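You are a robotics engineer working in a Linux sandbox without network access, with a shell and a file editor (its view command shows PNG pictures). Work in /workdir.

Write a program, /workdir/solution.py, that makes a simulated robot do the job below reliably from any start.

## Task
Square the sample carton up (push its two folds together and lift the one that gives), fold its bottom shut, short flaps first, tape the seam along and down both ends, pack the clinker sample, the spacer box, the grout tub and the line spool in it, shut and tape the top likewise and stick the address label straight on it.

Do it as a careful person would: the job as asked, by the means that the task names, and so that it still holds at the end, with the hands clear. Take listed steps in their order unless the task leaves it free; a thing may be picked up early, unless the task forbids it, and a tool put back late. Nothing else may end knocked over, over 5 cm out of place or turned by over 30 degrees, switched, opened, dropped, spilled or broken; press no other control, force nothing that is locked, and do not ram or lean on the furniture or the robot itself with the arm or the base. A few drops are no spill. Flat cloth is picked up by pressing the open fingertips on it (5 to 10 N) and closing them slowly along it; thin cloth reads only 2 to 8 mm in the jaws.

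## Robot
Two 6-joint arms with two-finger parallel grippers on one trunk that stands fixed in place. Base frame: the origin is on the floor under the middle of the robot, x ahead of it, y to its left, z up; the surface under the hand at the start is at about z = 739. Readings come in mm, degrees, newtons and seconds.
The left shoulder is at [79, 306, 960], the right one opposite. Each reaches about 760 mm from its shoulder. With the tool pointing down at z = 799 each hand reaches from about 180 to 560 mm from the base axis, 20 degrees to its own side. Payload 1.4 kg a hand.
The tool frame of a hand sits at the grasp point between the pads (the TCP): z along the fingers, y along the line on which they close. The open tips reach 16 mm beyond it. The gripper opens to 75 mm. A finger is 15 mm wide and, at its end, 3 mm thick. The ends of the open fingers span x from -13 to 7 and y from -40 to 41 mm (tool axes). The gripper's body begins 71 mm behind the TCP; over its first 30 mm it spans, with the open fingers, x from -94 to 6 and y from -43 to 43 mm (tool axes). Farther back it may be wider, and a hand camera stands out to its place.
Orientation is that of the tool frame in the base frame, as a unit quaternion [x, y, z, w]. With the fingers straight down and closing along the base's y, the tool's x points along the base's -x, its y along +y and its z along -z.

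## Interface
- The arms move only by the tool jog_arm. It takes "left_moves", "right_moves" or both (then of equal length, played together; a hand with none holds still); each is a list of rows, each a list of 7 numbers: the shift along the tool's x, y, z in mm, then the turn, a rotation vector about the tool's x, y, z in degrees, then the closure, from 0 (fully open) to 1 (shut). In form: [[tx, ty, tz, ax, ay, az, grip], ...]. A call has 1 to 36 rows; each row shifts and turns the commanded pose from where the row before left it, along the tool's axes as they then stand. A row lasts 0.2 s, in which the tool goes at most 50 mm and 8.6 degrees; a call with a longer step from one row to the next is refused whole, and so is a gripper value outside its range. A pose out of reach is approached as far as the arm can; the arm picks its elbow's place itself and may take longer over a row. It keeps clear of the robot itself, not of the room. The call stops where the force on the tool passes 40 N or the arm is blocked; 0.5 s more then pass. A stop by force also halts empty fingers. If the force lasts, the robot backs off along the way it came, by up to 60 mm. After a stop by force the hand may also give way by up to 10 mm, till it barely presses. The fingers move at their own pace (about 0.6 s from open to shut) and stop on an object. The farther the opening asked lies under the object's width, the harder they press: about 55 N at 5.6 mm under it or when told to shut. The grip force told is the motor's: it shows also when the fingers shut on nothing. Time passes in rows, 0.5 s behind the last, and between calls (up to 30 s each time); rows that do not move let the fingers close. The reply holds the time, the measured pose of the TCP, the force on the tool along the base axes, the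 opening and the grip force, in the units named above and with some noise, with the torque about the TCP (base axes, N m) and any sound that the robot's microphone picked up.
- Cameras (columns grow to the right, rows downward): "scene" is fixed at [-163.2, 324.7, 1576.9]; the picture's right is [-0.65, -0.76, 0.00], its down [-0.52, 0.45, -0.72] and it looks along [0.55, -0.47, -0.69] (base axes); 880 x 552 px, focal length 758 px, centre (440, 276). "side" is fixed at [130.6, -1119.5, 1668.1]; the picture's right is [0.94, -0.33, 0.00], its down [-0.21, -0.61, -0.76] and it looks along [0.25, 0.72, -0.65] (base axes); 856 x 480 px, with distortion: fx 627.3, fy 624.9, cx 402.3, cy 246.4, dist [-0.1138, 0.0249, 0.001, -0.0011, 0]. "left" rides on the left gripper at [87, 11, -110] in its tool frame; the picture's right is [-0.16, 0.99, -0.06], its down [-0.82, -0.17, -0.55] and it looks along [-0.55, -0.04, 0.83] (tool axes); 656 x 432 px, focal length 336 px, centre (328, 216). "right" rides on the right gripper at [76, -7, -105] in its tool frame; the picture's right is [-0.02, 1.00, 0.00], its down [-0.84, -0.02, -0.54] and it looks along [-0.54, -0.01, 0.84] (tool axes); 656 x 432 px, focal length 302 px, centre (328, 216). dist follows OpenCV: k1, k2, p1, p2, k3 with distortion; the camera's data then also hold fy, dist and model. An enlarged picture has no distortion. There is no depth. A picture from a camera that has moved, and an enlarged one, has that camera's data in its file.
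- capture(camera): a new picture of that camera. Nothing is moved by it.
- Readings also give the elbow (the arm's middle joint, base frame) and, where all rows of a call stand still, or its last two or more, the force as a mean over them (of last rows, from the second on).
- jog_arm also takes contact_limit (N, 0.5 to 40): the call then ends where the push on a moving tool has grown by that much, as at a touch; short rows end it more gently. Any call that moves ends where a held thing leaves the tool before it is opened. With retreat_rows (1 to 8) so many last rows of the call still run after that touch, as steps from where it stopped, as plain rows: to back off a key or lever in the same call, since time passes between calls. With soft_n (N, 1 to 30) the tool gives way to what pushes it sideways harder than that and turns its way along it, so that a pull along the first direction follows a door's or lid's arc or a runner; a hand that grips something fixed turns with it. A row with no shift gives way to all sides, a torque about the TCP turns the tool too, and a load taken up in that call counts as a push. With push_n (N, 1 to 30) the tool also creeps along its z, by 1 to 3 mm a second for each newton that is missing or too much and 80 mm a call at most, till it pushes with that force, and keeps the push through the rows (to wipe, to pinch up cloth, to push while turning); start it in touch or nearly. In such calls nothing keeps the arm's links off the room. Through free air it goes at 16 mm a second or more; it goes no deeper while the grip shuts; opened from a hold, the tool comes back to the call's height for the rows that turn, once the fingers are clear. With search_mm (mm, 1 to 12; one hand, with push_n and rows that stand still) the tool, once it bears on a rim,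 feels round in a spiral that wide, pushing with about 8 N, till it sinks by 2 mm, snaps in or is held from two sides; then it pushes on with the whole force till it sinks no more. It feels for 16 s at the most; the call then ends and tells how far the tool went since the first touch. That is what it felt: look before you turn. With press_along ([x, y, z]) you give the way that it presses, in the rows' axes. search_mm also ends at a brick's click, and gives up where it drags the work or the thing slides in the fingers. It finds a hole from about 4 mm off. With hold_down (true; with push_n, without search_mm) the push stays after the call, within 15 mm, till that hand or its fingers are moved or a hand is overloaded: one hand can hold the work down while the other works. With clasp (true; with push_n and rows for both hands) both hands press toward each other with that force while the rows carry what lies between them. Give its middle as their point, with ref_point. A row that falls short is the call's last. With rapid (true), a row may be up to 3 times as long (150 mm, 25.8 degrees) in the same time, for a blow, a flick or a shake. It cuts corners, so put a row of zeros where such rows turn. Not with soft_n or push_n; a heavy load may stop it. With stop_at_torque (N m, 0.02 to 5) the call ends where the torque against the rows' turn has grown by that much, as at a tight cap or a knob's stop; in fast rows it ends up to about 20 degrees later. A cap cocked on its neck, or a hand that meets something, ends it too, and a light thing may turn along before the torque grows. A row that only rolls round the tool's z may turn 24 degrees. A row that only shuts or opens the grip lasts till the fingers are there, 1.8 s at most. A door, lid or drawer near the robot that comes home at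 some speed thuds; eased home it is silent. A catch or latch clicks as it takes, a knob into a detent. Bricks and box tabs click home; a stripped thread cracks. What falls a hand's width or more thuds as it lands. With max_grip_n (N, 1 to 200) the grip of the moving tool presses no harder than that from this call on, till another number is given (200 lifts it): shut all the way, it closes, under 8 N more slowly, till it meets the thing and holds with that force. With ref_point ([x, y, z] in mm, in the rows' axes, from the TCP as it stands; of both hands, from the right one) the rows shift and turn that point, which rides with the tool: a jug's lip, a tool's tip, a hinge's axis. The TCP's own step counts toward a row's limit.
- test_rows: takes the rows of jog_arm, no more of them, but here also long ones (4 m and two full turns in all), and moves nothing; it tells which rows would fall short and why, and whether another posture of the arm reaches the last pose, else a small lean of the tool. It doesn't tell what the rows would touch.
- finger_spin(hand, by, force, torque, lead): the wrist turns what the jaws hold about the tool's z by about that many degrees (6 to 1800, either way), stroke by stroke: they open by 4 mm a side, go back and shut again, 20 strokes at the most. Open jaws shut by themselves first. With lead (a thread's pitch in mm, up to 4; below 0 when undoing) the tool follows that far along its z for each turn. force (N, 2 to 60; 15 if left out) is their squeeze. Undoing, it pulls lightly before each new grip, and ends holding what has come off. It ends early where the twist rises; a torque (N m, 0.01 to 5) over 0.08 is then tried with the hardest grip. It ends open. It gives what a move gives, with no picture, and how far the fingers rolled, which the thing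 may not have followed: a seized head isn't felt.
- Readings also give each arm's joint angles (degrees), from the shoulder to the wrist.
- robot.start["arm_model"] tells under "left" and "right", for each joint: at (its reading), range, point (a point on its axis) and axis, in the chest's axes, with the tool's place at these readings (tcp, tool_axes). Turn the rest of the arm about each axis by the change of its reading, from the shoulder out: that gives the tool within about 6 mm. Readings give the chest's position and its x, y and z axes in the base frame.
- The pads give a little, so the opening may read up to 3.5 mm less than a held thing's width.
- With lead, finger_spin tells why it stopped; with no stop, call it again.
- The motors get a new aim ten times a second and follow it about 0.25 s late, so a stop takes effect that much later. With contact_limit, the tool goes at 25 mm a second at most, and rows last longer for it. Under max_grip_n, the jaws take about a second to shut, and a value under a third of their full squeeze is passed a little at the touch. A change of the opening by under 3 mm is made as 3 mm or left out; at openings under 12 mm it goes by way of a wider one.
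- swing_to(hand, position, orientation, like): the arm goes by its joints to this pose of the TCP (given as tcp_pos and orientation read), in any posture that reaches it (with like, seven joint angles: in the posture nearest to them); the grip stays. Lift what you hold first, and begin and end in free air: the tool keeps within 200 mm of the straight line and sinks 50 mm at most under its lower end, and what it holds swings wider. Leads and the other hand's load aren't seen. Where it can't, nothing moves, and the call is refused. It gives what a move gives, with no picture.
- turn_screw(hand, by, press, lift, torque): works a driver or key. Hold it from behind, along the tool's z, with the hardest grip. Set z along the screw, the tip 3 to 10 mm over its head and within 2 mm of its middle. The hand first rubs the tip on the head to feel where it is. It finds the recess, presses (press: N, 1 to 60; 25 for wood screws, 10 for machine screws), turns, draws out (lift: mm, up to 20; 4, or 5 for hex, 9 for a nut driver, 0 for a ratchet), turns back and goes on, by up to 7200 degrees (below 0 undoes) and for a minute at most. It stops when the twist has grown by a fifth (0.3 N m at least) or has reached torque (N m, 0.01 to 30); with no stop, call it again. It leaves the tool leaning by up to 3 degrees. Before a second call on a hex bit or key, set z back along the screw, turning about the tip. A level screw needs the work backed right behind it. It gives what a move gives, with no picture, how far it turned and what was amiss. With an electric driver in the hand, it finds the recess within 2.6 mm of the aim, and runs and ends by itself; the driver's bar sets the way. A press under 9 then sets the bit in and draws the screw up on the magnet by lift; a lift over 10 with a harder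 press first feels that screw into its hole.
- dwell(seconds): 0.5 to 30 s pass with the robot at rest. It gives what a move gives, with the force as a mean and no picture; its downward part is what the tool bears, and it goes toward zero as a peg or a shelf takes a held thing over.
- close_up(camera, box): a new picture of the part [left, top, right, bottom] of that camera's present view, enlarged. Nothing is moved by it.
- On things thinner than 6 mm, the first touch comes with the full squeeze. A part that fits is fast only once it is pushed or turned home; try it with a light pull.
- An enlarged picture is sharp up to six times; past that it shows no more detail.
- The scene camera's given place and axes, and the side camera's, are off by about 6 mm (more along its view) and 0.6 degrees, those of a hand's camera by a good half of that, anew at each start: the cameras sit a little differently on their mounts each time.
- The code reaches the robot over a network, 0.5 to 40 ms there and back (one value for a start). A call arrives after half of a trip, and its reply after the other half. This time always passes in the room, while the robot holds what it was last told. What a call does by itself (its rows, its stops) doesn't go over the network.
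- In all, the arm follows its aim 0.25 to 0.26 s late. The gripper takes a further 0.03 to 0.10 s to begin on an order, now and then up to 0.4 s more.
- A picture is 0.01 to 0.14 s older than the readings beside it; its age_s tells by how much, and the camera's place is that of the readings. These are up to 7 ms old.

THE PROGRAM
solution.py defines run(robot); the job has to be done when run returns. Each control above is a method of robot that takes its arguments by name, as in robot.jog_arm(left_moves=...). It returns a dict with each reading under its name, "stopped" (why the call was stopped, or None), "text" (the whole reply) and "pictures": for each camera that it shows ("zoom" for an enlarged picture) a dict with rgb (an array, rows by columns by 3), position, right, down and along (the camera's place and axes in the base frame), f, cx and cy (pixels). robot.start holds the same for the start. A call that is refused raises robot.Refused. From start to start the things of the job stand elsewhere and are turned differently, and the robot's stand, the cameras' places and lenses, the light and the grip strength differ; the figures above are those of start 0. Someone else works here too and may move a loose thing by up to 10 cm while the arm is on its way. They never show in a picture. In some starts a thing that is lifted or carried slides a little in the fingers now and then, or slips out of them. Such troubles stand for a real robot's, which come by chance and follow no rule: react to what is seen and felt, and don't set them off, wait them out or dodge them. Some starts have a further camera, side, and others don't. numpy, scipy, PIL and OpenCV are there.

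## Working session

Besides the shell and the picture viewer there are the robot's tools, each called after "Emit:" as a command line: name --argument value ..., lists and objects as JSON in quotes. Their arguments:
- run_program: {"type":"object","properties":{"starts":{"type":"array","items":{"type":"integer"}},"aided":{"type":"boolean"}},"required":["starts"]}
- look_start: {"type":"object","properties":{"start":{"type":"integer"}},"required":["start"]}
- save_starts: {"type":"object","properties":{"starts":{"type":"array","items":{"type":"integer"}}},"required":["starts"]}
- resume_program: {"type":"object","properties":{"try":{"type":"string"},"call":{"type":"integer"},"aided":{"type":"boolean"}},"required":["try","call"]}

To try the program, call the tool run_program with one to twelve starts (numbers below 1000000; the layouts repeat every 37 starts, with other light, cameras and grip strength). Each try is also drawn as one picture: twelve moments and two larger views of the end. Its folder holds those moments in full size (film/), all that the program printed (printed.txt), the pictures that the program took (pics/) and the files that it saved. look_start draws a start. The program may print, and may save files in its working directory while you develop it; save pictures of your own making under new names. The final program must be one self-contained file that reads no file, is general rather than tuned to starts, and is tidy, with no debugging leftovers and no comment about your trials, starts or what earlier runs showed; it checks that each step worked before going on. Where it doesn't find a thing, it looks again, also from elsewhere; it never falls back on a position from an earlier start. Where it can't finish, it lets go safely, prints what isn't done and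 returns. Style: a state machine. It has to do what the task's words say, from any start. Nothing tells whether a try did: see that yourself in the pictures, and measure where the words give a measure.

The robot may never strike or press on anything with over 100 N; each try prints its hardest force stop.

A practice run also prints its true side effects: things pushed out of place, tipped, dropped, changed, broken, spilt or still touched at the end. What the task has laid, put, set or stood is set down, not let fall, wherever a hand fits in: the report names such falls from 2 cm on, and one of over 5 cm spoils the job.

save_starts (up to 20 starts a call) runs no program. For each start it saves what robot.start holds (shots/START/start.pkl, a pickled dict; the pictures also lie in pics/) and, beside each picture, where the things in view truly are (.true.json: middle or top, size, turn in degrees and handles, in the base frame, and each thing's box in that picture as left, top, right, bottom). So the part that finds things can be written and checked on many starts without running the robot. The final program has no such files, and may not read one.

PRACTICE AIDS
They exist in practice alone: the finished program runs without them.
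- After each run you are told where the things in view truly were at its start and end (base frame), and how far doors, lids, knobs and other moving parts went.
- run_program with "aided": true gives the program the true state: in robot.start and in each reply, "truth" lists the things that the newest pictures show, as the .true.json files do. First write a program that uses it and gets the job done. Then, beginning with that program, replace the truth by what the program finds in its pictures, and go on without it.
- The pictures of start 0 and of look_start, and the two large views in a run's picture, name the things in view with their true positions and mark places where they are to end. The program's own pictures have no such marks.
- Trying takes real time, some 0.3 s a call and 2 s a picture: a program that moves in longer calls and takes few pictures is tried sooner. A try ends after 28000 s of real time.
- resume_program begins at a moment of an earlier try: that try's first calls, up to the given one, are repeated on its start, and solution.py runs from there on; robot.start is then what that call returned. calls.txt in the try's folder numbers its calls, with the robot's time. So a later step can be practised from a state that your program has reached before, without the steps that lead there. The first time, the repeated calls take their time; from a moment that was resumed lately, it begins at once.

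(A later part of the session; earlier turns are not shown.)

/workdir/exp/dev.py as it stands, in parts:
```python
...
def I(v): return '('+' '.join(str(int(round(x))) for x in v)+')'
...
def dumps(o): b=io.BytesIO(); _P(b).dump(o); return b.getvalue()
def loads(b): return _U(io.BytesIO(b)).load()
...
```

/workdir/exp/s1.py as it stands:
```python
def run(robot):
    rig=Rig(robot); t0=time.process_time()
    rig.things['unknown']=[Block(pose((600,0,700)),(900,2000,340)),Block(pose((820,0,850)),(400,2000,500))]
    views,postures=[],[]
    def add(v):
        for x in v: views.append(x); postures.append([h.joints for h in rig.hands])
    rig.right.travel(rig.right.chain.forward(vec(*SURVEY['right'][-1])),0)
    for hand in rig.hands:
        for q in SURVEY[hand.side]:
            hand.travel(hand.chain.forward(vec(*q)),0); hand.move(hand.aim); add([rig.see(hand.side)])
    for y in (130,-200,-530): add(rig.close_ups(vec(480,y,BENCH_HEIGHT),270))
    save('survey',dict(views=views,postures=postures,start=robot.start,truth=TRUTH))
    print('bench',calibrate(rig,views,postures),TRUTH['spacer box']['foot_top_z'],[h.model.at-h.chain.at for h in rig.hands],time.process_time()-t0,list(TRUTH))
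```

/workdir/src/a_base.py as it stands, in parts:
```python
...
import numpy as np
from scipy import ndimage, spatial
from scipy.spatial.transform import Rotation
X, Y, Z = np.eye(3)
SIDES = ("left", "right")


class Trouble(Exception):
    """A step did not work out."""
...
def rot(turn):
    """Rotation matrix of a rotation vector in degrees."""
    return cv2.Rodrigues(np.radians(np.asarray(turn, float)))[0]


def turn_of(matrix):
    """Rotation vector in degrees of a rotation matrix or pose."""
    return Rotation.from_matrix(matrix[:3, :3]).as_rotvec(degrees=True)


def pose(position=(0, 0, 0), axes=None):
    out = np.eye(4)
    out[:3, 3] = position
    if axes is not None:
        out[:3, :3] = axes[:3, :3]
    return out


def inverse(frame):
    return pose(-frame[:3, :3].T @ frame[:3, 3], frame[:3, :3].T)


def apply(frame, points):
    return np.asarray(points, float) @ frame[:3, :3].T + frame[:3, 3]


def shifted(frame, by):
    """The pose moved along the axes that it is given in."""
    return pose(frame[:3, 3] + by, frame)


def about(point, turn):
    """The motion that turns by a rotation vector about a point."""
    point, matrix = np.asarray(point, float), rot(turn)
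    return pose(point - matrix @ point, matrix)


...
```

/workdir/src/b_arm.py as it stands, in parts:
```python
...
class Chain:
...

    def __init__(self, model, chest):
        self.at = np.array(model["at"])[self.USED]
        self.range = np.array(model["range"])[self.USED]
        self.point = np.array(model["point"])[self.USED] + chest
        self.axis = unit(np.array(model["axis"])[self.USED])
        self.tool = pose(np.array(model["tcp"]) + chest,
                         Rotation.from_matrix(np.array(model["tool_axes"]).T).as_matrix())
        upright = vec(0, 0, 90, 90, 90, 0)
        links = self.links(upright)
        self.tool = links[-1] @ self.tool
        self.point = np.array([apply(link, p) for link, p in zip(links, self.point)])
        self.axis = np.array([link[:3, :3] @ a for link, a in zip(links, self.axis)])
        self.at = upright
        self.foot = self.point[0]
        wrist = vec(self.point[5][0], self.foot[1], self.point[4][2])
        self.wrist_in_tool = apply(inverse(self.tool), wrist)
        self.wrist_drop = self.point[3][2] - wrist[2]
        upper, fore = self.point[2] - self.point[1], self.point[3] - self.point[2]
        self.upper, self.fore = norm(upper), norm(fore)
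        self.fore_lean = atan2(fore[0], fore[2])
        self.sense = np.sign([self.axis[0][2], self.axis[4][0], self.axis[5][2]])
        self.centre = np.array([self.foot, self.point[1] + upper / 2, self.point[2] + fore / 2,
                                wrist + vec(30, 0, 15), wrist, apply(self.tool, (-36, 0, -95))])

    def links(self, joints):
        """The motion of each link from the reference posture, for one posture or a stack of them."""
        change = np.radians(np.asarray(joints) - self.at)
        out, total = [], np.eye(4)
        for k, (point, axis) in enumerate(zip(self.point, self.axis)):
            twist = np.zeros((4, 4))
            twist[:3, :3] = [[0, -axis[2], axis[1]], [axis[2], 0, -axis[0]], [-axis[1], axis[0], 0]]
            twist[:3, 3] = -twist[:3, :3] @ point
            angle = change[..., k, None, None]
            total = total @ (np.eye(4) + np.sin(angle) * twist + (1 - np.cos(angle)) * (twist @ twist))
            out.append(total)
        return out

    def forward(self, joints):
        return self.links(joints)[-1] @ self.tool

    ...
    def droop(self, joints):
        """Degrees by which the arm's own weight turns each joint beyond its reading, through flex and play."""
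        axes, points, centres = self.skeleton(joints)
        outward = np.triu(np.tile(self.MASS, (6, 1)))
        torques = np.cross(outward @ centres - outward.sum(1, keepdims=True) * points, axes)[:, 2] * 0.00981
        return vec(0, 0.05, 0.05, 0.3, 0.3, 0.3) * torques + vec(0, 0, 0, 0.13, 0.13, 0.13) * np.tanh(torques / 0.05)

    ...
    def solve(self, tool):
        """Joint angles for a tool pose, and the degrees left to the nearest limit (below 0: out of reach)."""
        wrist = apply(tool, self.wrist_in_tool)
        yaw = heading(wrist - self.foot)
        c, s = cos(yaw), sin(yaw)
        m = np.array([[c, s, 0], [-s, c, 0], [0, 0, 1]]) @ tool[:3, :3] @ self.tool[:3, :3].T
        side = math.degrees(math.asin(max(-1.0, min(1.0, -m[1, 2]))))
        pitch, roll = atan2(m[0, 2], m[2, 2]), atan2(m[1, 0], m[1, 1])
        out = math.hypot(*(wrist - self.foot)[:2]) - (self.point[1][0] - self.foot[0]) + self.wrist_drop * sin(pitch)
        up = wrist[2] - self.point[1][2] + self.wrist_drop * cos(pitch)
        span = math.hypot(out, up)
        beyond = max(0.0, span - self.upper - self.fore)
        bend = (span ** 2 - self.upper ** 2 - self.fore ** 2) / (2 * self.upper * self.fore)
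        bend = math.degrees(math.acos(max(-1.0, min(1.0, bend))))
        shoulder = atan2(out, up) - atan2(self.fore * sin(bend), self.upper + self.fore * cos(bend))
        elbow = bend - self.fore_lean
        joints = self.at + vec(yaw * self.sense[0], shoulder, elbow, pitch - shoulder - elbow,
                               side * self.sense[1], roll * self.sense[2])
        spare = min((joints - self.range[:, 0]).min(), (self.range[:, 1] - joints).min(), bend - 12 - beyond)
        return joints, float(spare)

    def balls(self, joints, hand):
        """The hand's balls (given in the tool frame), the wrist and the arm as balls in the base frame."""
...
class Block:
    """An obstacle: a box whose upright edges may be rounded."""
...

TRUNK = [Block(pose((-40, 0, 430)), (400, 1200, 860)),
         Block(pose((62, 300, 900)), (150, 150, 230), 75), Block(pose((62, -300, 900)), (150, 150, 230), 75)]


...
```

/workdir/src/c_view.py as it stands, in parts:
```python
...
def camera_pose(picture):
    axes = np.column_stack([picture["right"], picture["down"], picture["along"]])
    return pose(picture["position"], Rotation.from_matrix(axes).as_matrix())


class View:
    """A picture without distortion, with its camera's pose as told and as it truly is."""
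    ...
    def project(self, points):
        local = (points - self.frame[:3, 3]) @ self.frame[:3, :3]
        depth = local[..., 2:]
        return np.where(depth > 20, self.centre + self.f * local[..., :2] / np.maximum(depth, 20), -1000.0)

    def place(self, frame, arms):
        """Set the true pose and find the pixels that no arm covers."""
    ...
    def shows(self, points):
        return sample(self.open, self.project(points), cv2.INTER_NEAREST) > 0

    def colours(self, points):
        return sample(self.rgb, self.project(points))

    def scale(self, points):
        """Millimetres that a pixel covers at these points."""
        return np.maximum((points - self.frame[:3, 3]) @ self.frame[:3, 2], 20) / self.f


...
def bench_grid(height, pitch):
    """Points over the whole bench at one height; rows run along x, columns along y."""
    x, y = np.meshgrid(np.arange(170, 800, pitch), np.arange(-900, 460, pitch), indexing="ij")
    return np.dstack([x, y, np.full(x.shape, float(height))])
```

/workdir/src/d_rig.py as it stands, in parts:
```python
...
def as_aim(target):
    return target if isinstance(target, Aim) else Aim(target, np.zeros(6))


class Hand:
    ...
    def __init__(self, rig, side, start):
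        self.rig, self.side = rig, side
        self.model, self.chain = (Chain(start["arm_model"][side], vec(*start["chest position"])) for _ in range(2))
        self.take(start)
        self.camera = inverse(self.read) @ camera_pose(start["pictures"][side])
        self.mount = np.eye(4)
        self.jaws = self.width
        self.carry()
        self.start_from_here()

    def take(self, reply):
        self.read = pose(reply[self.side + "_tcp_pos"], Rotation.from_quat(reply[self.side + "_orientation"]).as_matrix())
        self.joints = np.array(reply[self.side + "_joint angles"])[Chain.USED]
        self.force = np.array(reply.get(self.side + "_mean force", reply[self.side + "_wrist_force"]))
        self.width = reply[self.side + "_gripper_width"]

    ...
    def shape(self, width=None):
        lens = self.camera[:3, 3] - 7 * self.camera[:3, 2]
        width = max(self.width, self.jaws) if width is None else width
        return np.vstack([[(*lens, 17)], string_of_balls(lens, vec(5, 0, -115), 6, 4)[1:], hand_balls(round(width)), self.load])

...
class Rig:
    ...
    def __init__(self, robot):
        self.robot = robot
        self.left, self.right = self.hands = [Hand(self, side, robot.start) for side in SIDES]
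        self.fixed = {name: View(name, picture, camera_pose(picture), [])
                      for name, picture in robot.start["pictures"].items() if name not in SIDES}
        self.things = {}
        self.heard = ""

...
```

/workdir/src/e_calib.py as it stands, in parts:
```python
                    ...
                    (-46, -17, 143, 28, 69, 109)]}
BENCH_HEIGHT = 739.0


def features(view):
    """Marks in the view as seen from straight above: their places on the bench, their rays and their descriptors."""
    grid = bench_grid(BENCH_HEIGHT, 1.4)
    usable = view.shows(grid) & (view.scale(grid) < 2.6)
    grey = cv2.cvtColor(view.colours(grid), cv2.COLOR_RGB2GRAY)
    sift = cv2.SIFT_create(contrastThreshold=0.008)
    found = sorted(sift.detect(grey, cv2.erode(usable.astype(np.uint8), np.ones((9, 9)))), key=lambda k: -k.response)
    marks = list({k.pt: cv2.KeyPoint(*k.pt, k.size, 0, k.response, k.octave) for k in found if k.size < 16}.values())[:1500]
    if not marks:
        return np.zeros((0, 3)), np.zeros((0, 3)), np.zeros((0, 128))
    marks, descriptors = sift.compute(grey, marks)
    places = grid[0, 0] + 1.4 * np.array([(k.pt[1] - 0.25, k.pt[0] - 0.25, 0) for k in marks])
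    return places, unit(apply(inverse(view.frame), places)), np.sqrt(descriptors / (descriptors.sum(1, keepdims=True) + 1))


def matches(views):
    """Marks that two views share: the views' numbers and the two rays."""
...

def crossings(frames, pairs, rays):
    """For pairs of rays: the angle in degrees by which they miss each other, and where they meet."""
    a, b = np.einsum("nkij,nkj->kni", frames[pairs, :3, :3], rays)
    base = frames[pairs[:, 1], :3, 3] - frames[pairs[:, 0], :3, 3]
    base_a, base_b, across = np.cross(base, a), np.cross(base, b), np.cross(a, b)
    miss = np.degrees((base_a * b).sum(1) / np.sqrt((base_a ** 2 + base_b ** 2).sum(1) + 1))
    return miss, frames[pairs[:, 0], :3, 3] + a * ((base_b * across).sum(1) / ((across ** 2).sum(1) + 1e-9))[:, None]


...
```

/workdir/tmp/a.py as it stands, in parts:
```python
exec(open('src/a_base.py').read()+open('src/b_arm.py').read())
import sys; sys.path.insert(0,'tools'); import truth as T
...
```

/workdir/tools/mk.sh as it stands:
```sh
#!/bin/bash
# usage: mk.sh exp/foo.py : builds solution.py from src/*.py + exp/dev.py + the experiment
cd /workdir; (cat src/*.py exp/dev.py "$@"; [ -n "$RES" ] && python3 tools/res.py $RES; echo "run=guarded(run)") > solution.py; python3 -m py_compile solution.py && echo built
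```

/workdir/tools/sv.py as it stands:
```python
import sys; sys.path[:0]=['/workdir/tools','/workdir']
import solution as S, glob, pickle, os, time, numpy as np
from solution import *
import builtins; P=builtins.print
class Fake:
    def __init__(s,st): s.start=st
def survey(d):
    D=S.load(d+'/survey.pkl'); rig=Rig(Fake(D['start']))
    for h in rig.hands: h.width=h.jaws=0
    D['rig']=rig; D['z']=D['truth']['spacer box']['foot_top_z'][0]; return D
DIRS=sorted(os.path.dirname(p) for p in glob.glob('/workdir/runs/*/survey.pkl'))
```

```bash
cd /workdir && python3 - <<'E'
s=open('src/a_base.py').read()
s=s.replace("ndimage, spatial","ndimage, sparse, spatial")
s=s.replace('''SIDES = ("left", "right")
''','''SIDES = ("left", "right")
BENCH_HEIGHT = 739.0
''')
open('src/a_base.py','w').write(s)
s=open('src/b_arm.py').read()
s=s.replace('''    def __init__(self, model, chest):
''','''    def __init__(self, model, chest):
        self.base = np.eye(4)
''')
s=s.replace("out, total = [], np.eye(4)","out, total = [], self.base")
s=s.replace('''        wrist = apply(tool, self.wrist_in_tool)
''','''        tool = inverse(self.base) @ tool
        wrist = apply(tool, self.wrist_in_tool)
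''')
s=s.replace('''TRUNK = [Block(pose((-40, 0, 430)), (400, 1200, 860)),
         Block(pose((62, 300, 900)), (150, 150, 230), 75), Block(pose((62, -300, 900)), (150, 150, 230), 75)]
''','''def trunk(base):
    return [Block(base @ pose((-40, 0, 430)), (400, 1200, 860)),
            *(Block(base @ pose((62, y, 900)), (150, 150, 230), 75) for y in (-300, 300))]
''')
open('src/b_arm.py','w').write(s)
s=open('src/d_rig.py').read()
s=s.replace("TRUNK","trunk(self.chain.base)")
s=s.replace("        self.take(start)\n        self.camera","        self.chain.base = pose(-BENCH_HEIGHT * Z)\n        self.take(start)\n        self.camera")
s=s.replace("View(name, picture, camera_pose(picture), [])","View(name, picture, shifted(camera_pose(picture), -BENCH_HEIGHT * Z), [])")
open('src/d_rig.py','w').write(s)
s=open('src/e_calib.py').read()
s=s.replace("BENCH_HEIGHT = 739.0\n","").replace("bench_grid(BENCH_HEIGHT, 1.4)","bench_grid(0, 1.4)")
s=s[:s.index("def crossings")]+'''def crossings(frames, rays):
    """For pairs of camera poses and rays: the angle by which the rays miss each other, and where they meet."""
    a, b = np.einsum("nkij,nkj->kni", frames[..., :3, :3], rays)
    base = frames[:, 1, :3, 3] - frames[:, 0, :3, 3]
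    base_a, base_b, across = np.cross(base, a), np.cross(base, b), np.cross(a, b)
    miss = np.degrees((base_a * b).sum(1) / np.sqrt((base_a ** 2 + base_b ** 2).sum(1) + 1))
    return miss, frames[:, 0, :3, 3] + a * ((base_b * across).sum(1) / ((across ** 2).sum(1) + 1e-9))[:, None]


def slip(six, point=(0, 0, 0)):
    """The motion by a shift (three numbers) and a turn (three more) about a point."""
    return shifted(about(point, six[3:]), six[:3])


def adjust(frames_of, spread, pairs, rays):
    """The parameters, each within about its spread, whose camera poses make the rays meet best."""
    x = np.zeros(len(spread))
    back = np.linalg.inv(frames_of(x))
    moved = np.array([back @ frames_of(1e-3 * step) for step in np.diag(spread)])
    effect = np.dstack([moved[..., :3, 3], np.degrees(moved[..., [2, 0, 1], [1, 2, 0]])]).reshape(len(x), -1).T / 1e-3
    cells = np.repeat(np.arange(len(pairs)), 12), (6 * pairs[..., None] + np.arange(6)).ravel()
    for tolerance in (4, 2, 1, 0.5, 0.3, 0.15, 0.1, 0.08, 0.08, 0.08):
        frames = frames_of(x * spread)[pairs]
        miss = crossings(frames, rays)[0]
        slopes = [crossings(frames @ [slip(e[:6]), slip(e[6:])], rays)[0] - miss for e in 1e-3 * np.eye(12)]
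        weights = 0.5 / (tolerance + miss ** 2 / tolerance)
        system = sparse.csr_matrix(((slopes * weights / 1e-3).T.ravel(), cells), (len(pairs), len(effect)))
        x -= np.linalg.solve(effect.T @ (system.T @ system @ effect) + np.eye(len(x)),
                             effect.T @ (system.T @ (weights * miss)) + x)
    return x * spread


def levelling(points):
    """The motion that lays the bench's top, on which most of the points lie, at z = 0."""
    points = points[np.abs(points[:, 2] - BENCH_HEIGHT) < 40]
    cell = np.unique(points[:, :2] // 30, axis=0, return_inverse=True)[1].ravel()
    spots = np.array([np.median(points[cell == k], axis=0) for k in np.flatnonzero(np.bincount(cell) >= 3)])
    middle = np.median(spots, axis=0)
    terms, rise, plane = np.c_[(spots - middle)[:, :2], np.ones(len(spots))], (spots - middle)[:, 2], np.zeros(3)
    for tolerance in (8, 6, 4, 3, 2, 1.5, 1, 1):
        above = rise - terms @ plane
        weights = 1 / (1 + (above / tolerance / np.where(above > 0, 1, max(1, tolerance / 2))) ** 2)
        plane = np.linalg.lstsq(terms * weights[:, None], rise * weights, rcond=None)[0]
    return shifted(about(middle, np.degrees([-plane[1], plane[0], 0])), -(middle[2] + plane[2]) * Z)


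def calibrate(rig, views, postures):
    """Find the joints' offsets, the true seats of arms and cameras and the bench's top from the views' shared marks."""
    pairs, rays = matches(views)
    own = [[k for k, view in enumerate(views) if view.camera == camera] for camera in (*SIDES, *rig.fixed)]
    told = np.array([view.told for view in views])
    read = [np.array([postures[k][n] for k in own[n]]) for n in range(2)]
    bent = [joints + [hand.model.droop(q) for q in joints] for hand, joints in zip(rig.hands, read)]
    seats = [np.linalg.inv(hand.model.forward(joints)) @ told[part] for hand, joints, part in zip(rig.hands, read, own)]

    def unpack(x):
        rows = iter(x.reshape(-1, 6))
        arms = [(slip(next(rows), hand.model.foot), next(rows), slip(next(rows), hand.camera[:3, 3])) for hand in rig.hands]
        return arms, [slip(next(rows), view.told[:3, 3]) for view in rig.fixed.values()], [slip(row) for row in rows]

    def frames_of(x):
        arms, fixed, play = unpack(x)
        out = told.copy()
        for n, (foot, offset, mount) in enumerate(arms):
            out[own[n]] = foot @ rig.hands[n].model.forward(bent[n] + offset) @ mount @ seats[n]
        for part, error in zip(own[2:], fixed):
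            out[part] = error @ told[part]
        return out @ play

    errors = [(3, 0.5), (2, 2), (3, 0.35)] * 2 + [(8, 0.6)] * len(rig.fixed)
    errors += [(0.5, 0.1) if view.camera in SIDES else (0.05, 0.01) for view in views]
    best = adjust(frames_of, np.repeat(errors, 3), pairs, rays)
    frames = frames_of(best)
    miss, points = crossings(frames[pairs], rays)
    if np.median(np.abs(miss)) > 0.15:
        raise Trouble("the pictures do not agree with each other")
    level = levelling(points[np.abs(miss) < 0.1])
    arms, fixed, _ = unpack(best)
    for hand, (foot, offset, mount) in zip(rig.hands, arms):
        hand.chain.base, hand.chain.at, hand.mount = level @ foot, hand.model.at - offset, mount
        hand.aim = as_aim(hand.tool)
    for view, error in zip(rig.fixed.values(), fixed):
        view.frame = level @ error @ view.told
    for view, frame, posture in zip(views, frames, postures):
        view.place(level @ frame, [hand.chain.balls(joints, hand.shape()) for hand, joints in zip(rig.hands, posture)])
'''
open('src/e_calib.py','w').write(s)
E
sed -i 's/pose((600,0,700))/pose((600,0,-39))/; s/pose((820,0,850))/pose((820,0,111))/; s/vec(480,y,BENCH_HEIGHT)/vec(480,y,0)/' exp/s1.py; tools/mk.sh exp/s1.py
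cat >> tools/sv.py <<'E'
def calibrated(d,redo=False):
    c='/workdir/tmp/cal_'+os.path.basename(d)+'.pkl'
    if os.path.exists(c) and not redo: return S.loads(open(c,'rb').read())
    D=survey(d)
    for v in D['views']: v.frame=shifted(v.told,-739*Z)
    calibrate(D['rig'],D['views'],D['postures']); D['rig'].robot=None; open(c,'wb').write(S.dumps(D)); return D
E
cat > tmp/c4.py <<'E'
import sys; sys.path.insert(0,'tools')
from sv import *
_a=S.adjust; np.set_printoptions(precision=2)
def adj(*a):
    x=_a(*a); y=x.reshape(-1,6); P('  play',y[8:28].std(0),abs(y[8:28]).max(0),'mount',y[2,:3],y[5,:3]); return x
S.adjust=adj
ims=[]
for d in DIRS:
    t=time.time(); D=calibrated(d,True); r=D['rig']
    P(d[-3:],round(time.time()-t),*[np.r_[apply(h.chain.base,h.model.foot)-h.model.foot+D['z']*Z,turn_of(h.chain.base)] for h in r.hands])
    g=bench_grid(12,2); st=np.array([np.where((v.shows(g)&(v.scale(g)<2.2))[...,None],v.colours(g),np.nan) for v in D['views']],np.float32)
    ims+=[np.nan_to_num(np.nanmedian(st,0))[::-1,::-1]]
cv2.imwrite('tmp/m.jpg',np.vstack([np.hstack(ims[i:i+2]) for i in (0,2,4)])[...,::-1])
E
python3 tmp/c4.py 2>&1 | grep -v -i warn
```

```text
built
  ims+=[np.nan_to_num(np.nanmedian(st,0))[::-1,::-1]]
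  play [0.28 0.2  0.14 0.05 0.08 0.06] [0.75 0.53 0.35 0.11 0.21 0.13] mount [-0.48  0.42 -3.31] [-3.77  1.14  1.63]
111 6 [ 4.08 -1.16 -5.47  0.24 -1.23  0.03] [-8.19  1.58 -3.18  0.08 -0.73  0.05]
  play [0.13 0.15 0.17 0.04 0.06 0.07] [0.4  0.32 0.61 0.07 0.17 0.17] mount [ 4.78  3.45 -8.13] [-0.82  3.08 -1.95]
112 6 [ 0.76 -5.02 -1.14 -0.11 -0.49 -0.03] [-2.51  2.62 -0.95 -0.02 -0.56  0.05]
  play [0.15 0.17 0.14 0.05 0.06 0.08] [0.51 0.39 0.33 0.11 0.2  0.17] mount [ 2.5   1.31 -4.1 ] [-0.72  1.21 -3.46]
113 6 [-2.27  0.39 -4.06 -0.11 -0.67  0.  ] [ 0.82 -0.04 -3.03 -0.09 -0.29 -0.01]
  play [0.14 0.14 0.1  0.04 0.05 0.08] [0.28 0.32 0.19 0.12 0.12 0.16] mount [-3.82  0.02  3.06] [ 7.8   3.16 -2.17]
116 6 [ 0.34 -0.36 -2.32  0.11 -0.81  0.03] [-3.89 -0.64 -0.17  0.08 -0.97  0.02]
  play [0.12 0.11 0.1  0.04 0.05 0.06] [0.33 0.24 0.19 0.07 0.15 0.12] mount [-0.42  0.99 -2.86] [-1.18  0.75  1.5 ]
117 5 [-0.93 -0.83 -0.13  0.18 -0.82 -0.04] [-1.88  0.03 -1.8   0.02 -1.1  -0.03]
  play [0.14 0.13 0.11 0.03 0.05 0.08] [0.42 0.25 0.2  0.07 0.17 0.16] mount [-2.23  0.09 -0.78] [-4.17  1.86  4.18]
118 5 [-1.68  2.68 -2.87  0.06 -0.98  0.01] [ 0.51 -1.94 -3.12 -0.06 -0.73 -0.02]
```

View /workdir/tmp/m.jpg

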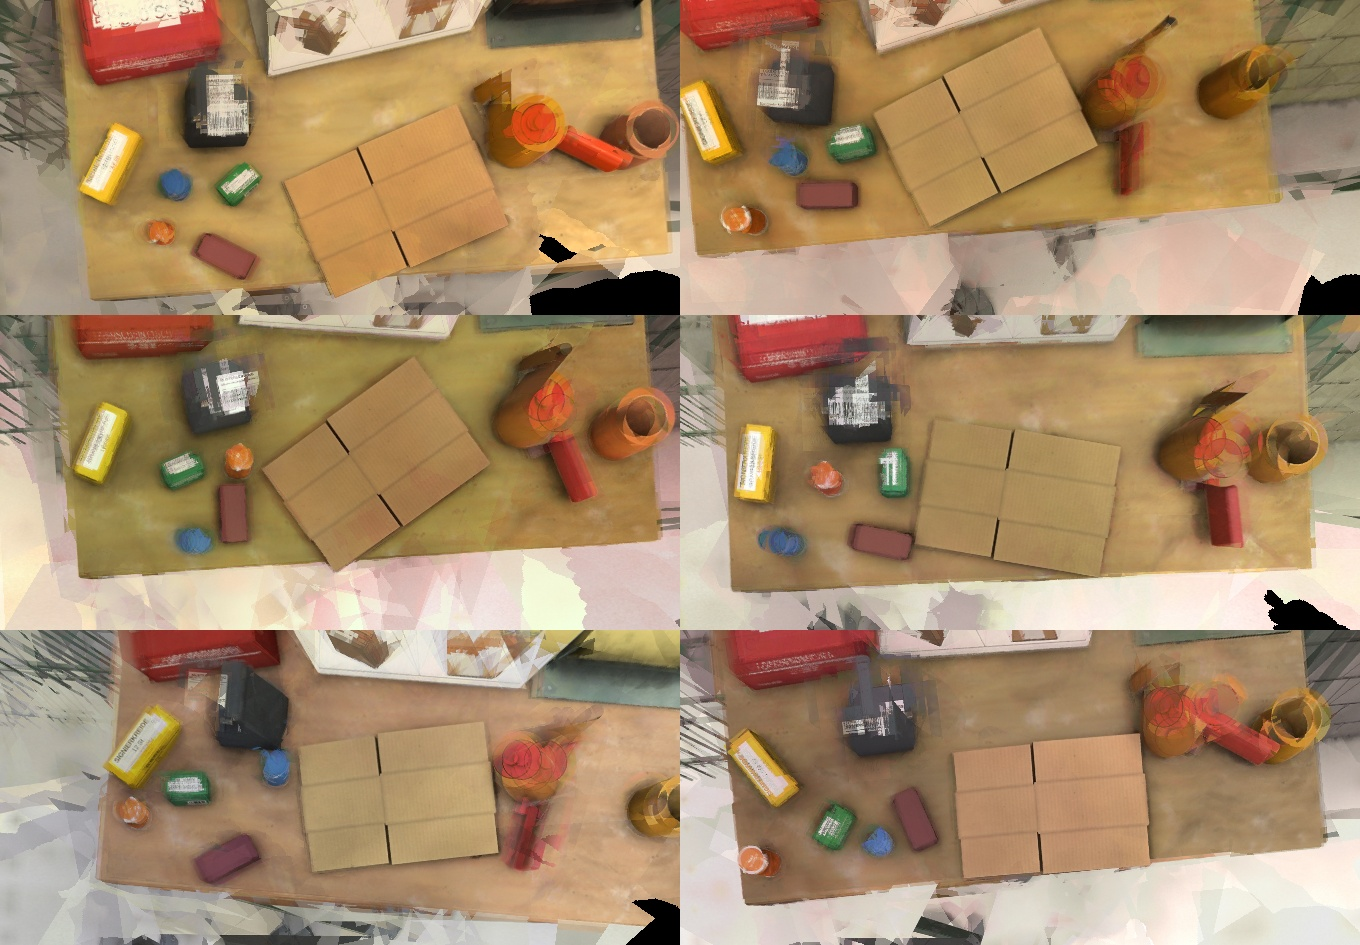

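```bash
cd /workdir
cat > tmp/a.py <<'E'
import sys; sys.path.insert(0,'tools')
from sv import *
D=calibrated(DIRS[2]); T=D['truth']; c=T['sample carton']; F=pose(c['centre'],rot((c['yaw']+90)*Z))
for k,t in T.items():
    P(k,t.get('size'),I(apply(inverse(F),t['centre'])) if 'carton' in k and 'centre' in t else '',np.array(t.get('foot_top_z',[0,0]))-D['z'])
rows=[]
for name,h in (('red tape gun',170),('label feeder',100),('line spool',50),('grout tub',50)):
    p=np.array(T[name]['centre'])-D['z']*Z; V=sorted([v for v in D['views'] if v.shows(p+h*.6*np.array([X,Y,-X,-Y,0*X])).all()],key=lambda v:v.scale(p)); row=[]
    for v in V[:4] if h>60 else V[:4:2]:
        u=v.project(p); r=h/v.scale(p); row+=[cv2.resize(cv2.getRectSubPix(v.rgb,(int(2*r),int(2*r)),tuple(map(float,u))),(330,330))]
    rows+=row
rows+=[rows[0]*0]*(-len(rows)%4)
cv2.imwrite('tmp/m.jpg',np.vstack([np.hstack(rows[i:i+4]) for i in range(0,len(rows),4)])[...,::-1])
E
python3 tmp/a.py
```

```text
sample carton [220.0, 101.0, 4.0] (0 0 0) [0. 4.]
clinker sample [112.0, 51.0, 24.0]  [ 0. 25.]
sample carton inside [208.0, 148.0]  [-734. -734.]
spacer box [75.0, 45.0, 33.0]  [ 0. 33.]
grout tub [53.0, 53.0, 40.0]  [ 0. 40.]
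line spool [53.0, 53.0, 38.0]  [ 0. 39.]
address label [76.0, 114.0, 0.0]  [75. 76.]
sample carton left bottom flap None (-88 30 7) [-734. -734.]
sample carton front bottom flap None (-92 0 0) [-734. -734.]
sample carton left wall None (0 30 7) [-734. -734.]
crayon pack [147.0, 59.0, 22.0]  [ 0. 22.]
sample carton back bottom flap None (-91 -160 10) [-734. -734.]
sample carton left top flap None (88 30 7) [-734. -734.]
sample carton front top flap None (92 0 0) [-734. -734.]
sample carton back wall None (0 -160 10) [-734. -734.]
sample carton back top flap None (91 -160 10) [-734. -734.]
red tape gun [307.0, 125.0, 58.0]  [ 0. 58.]
label feeder [120.0, 118.0, 75.0]  [ 0. 75.]
pouch pack [246.0, 177.0, 44.0]  [ 0. 45.]
spare tape roll [103.0, 103.0, 49.0]  [ 0. 49.]
sample carton right bottom flap None (-87 -190 3) [-734. -734.]
sample carton right wall None (0 -190 3) [-734. -734.]
```

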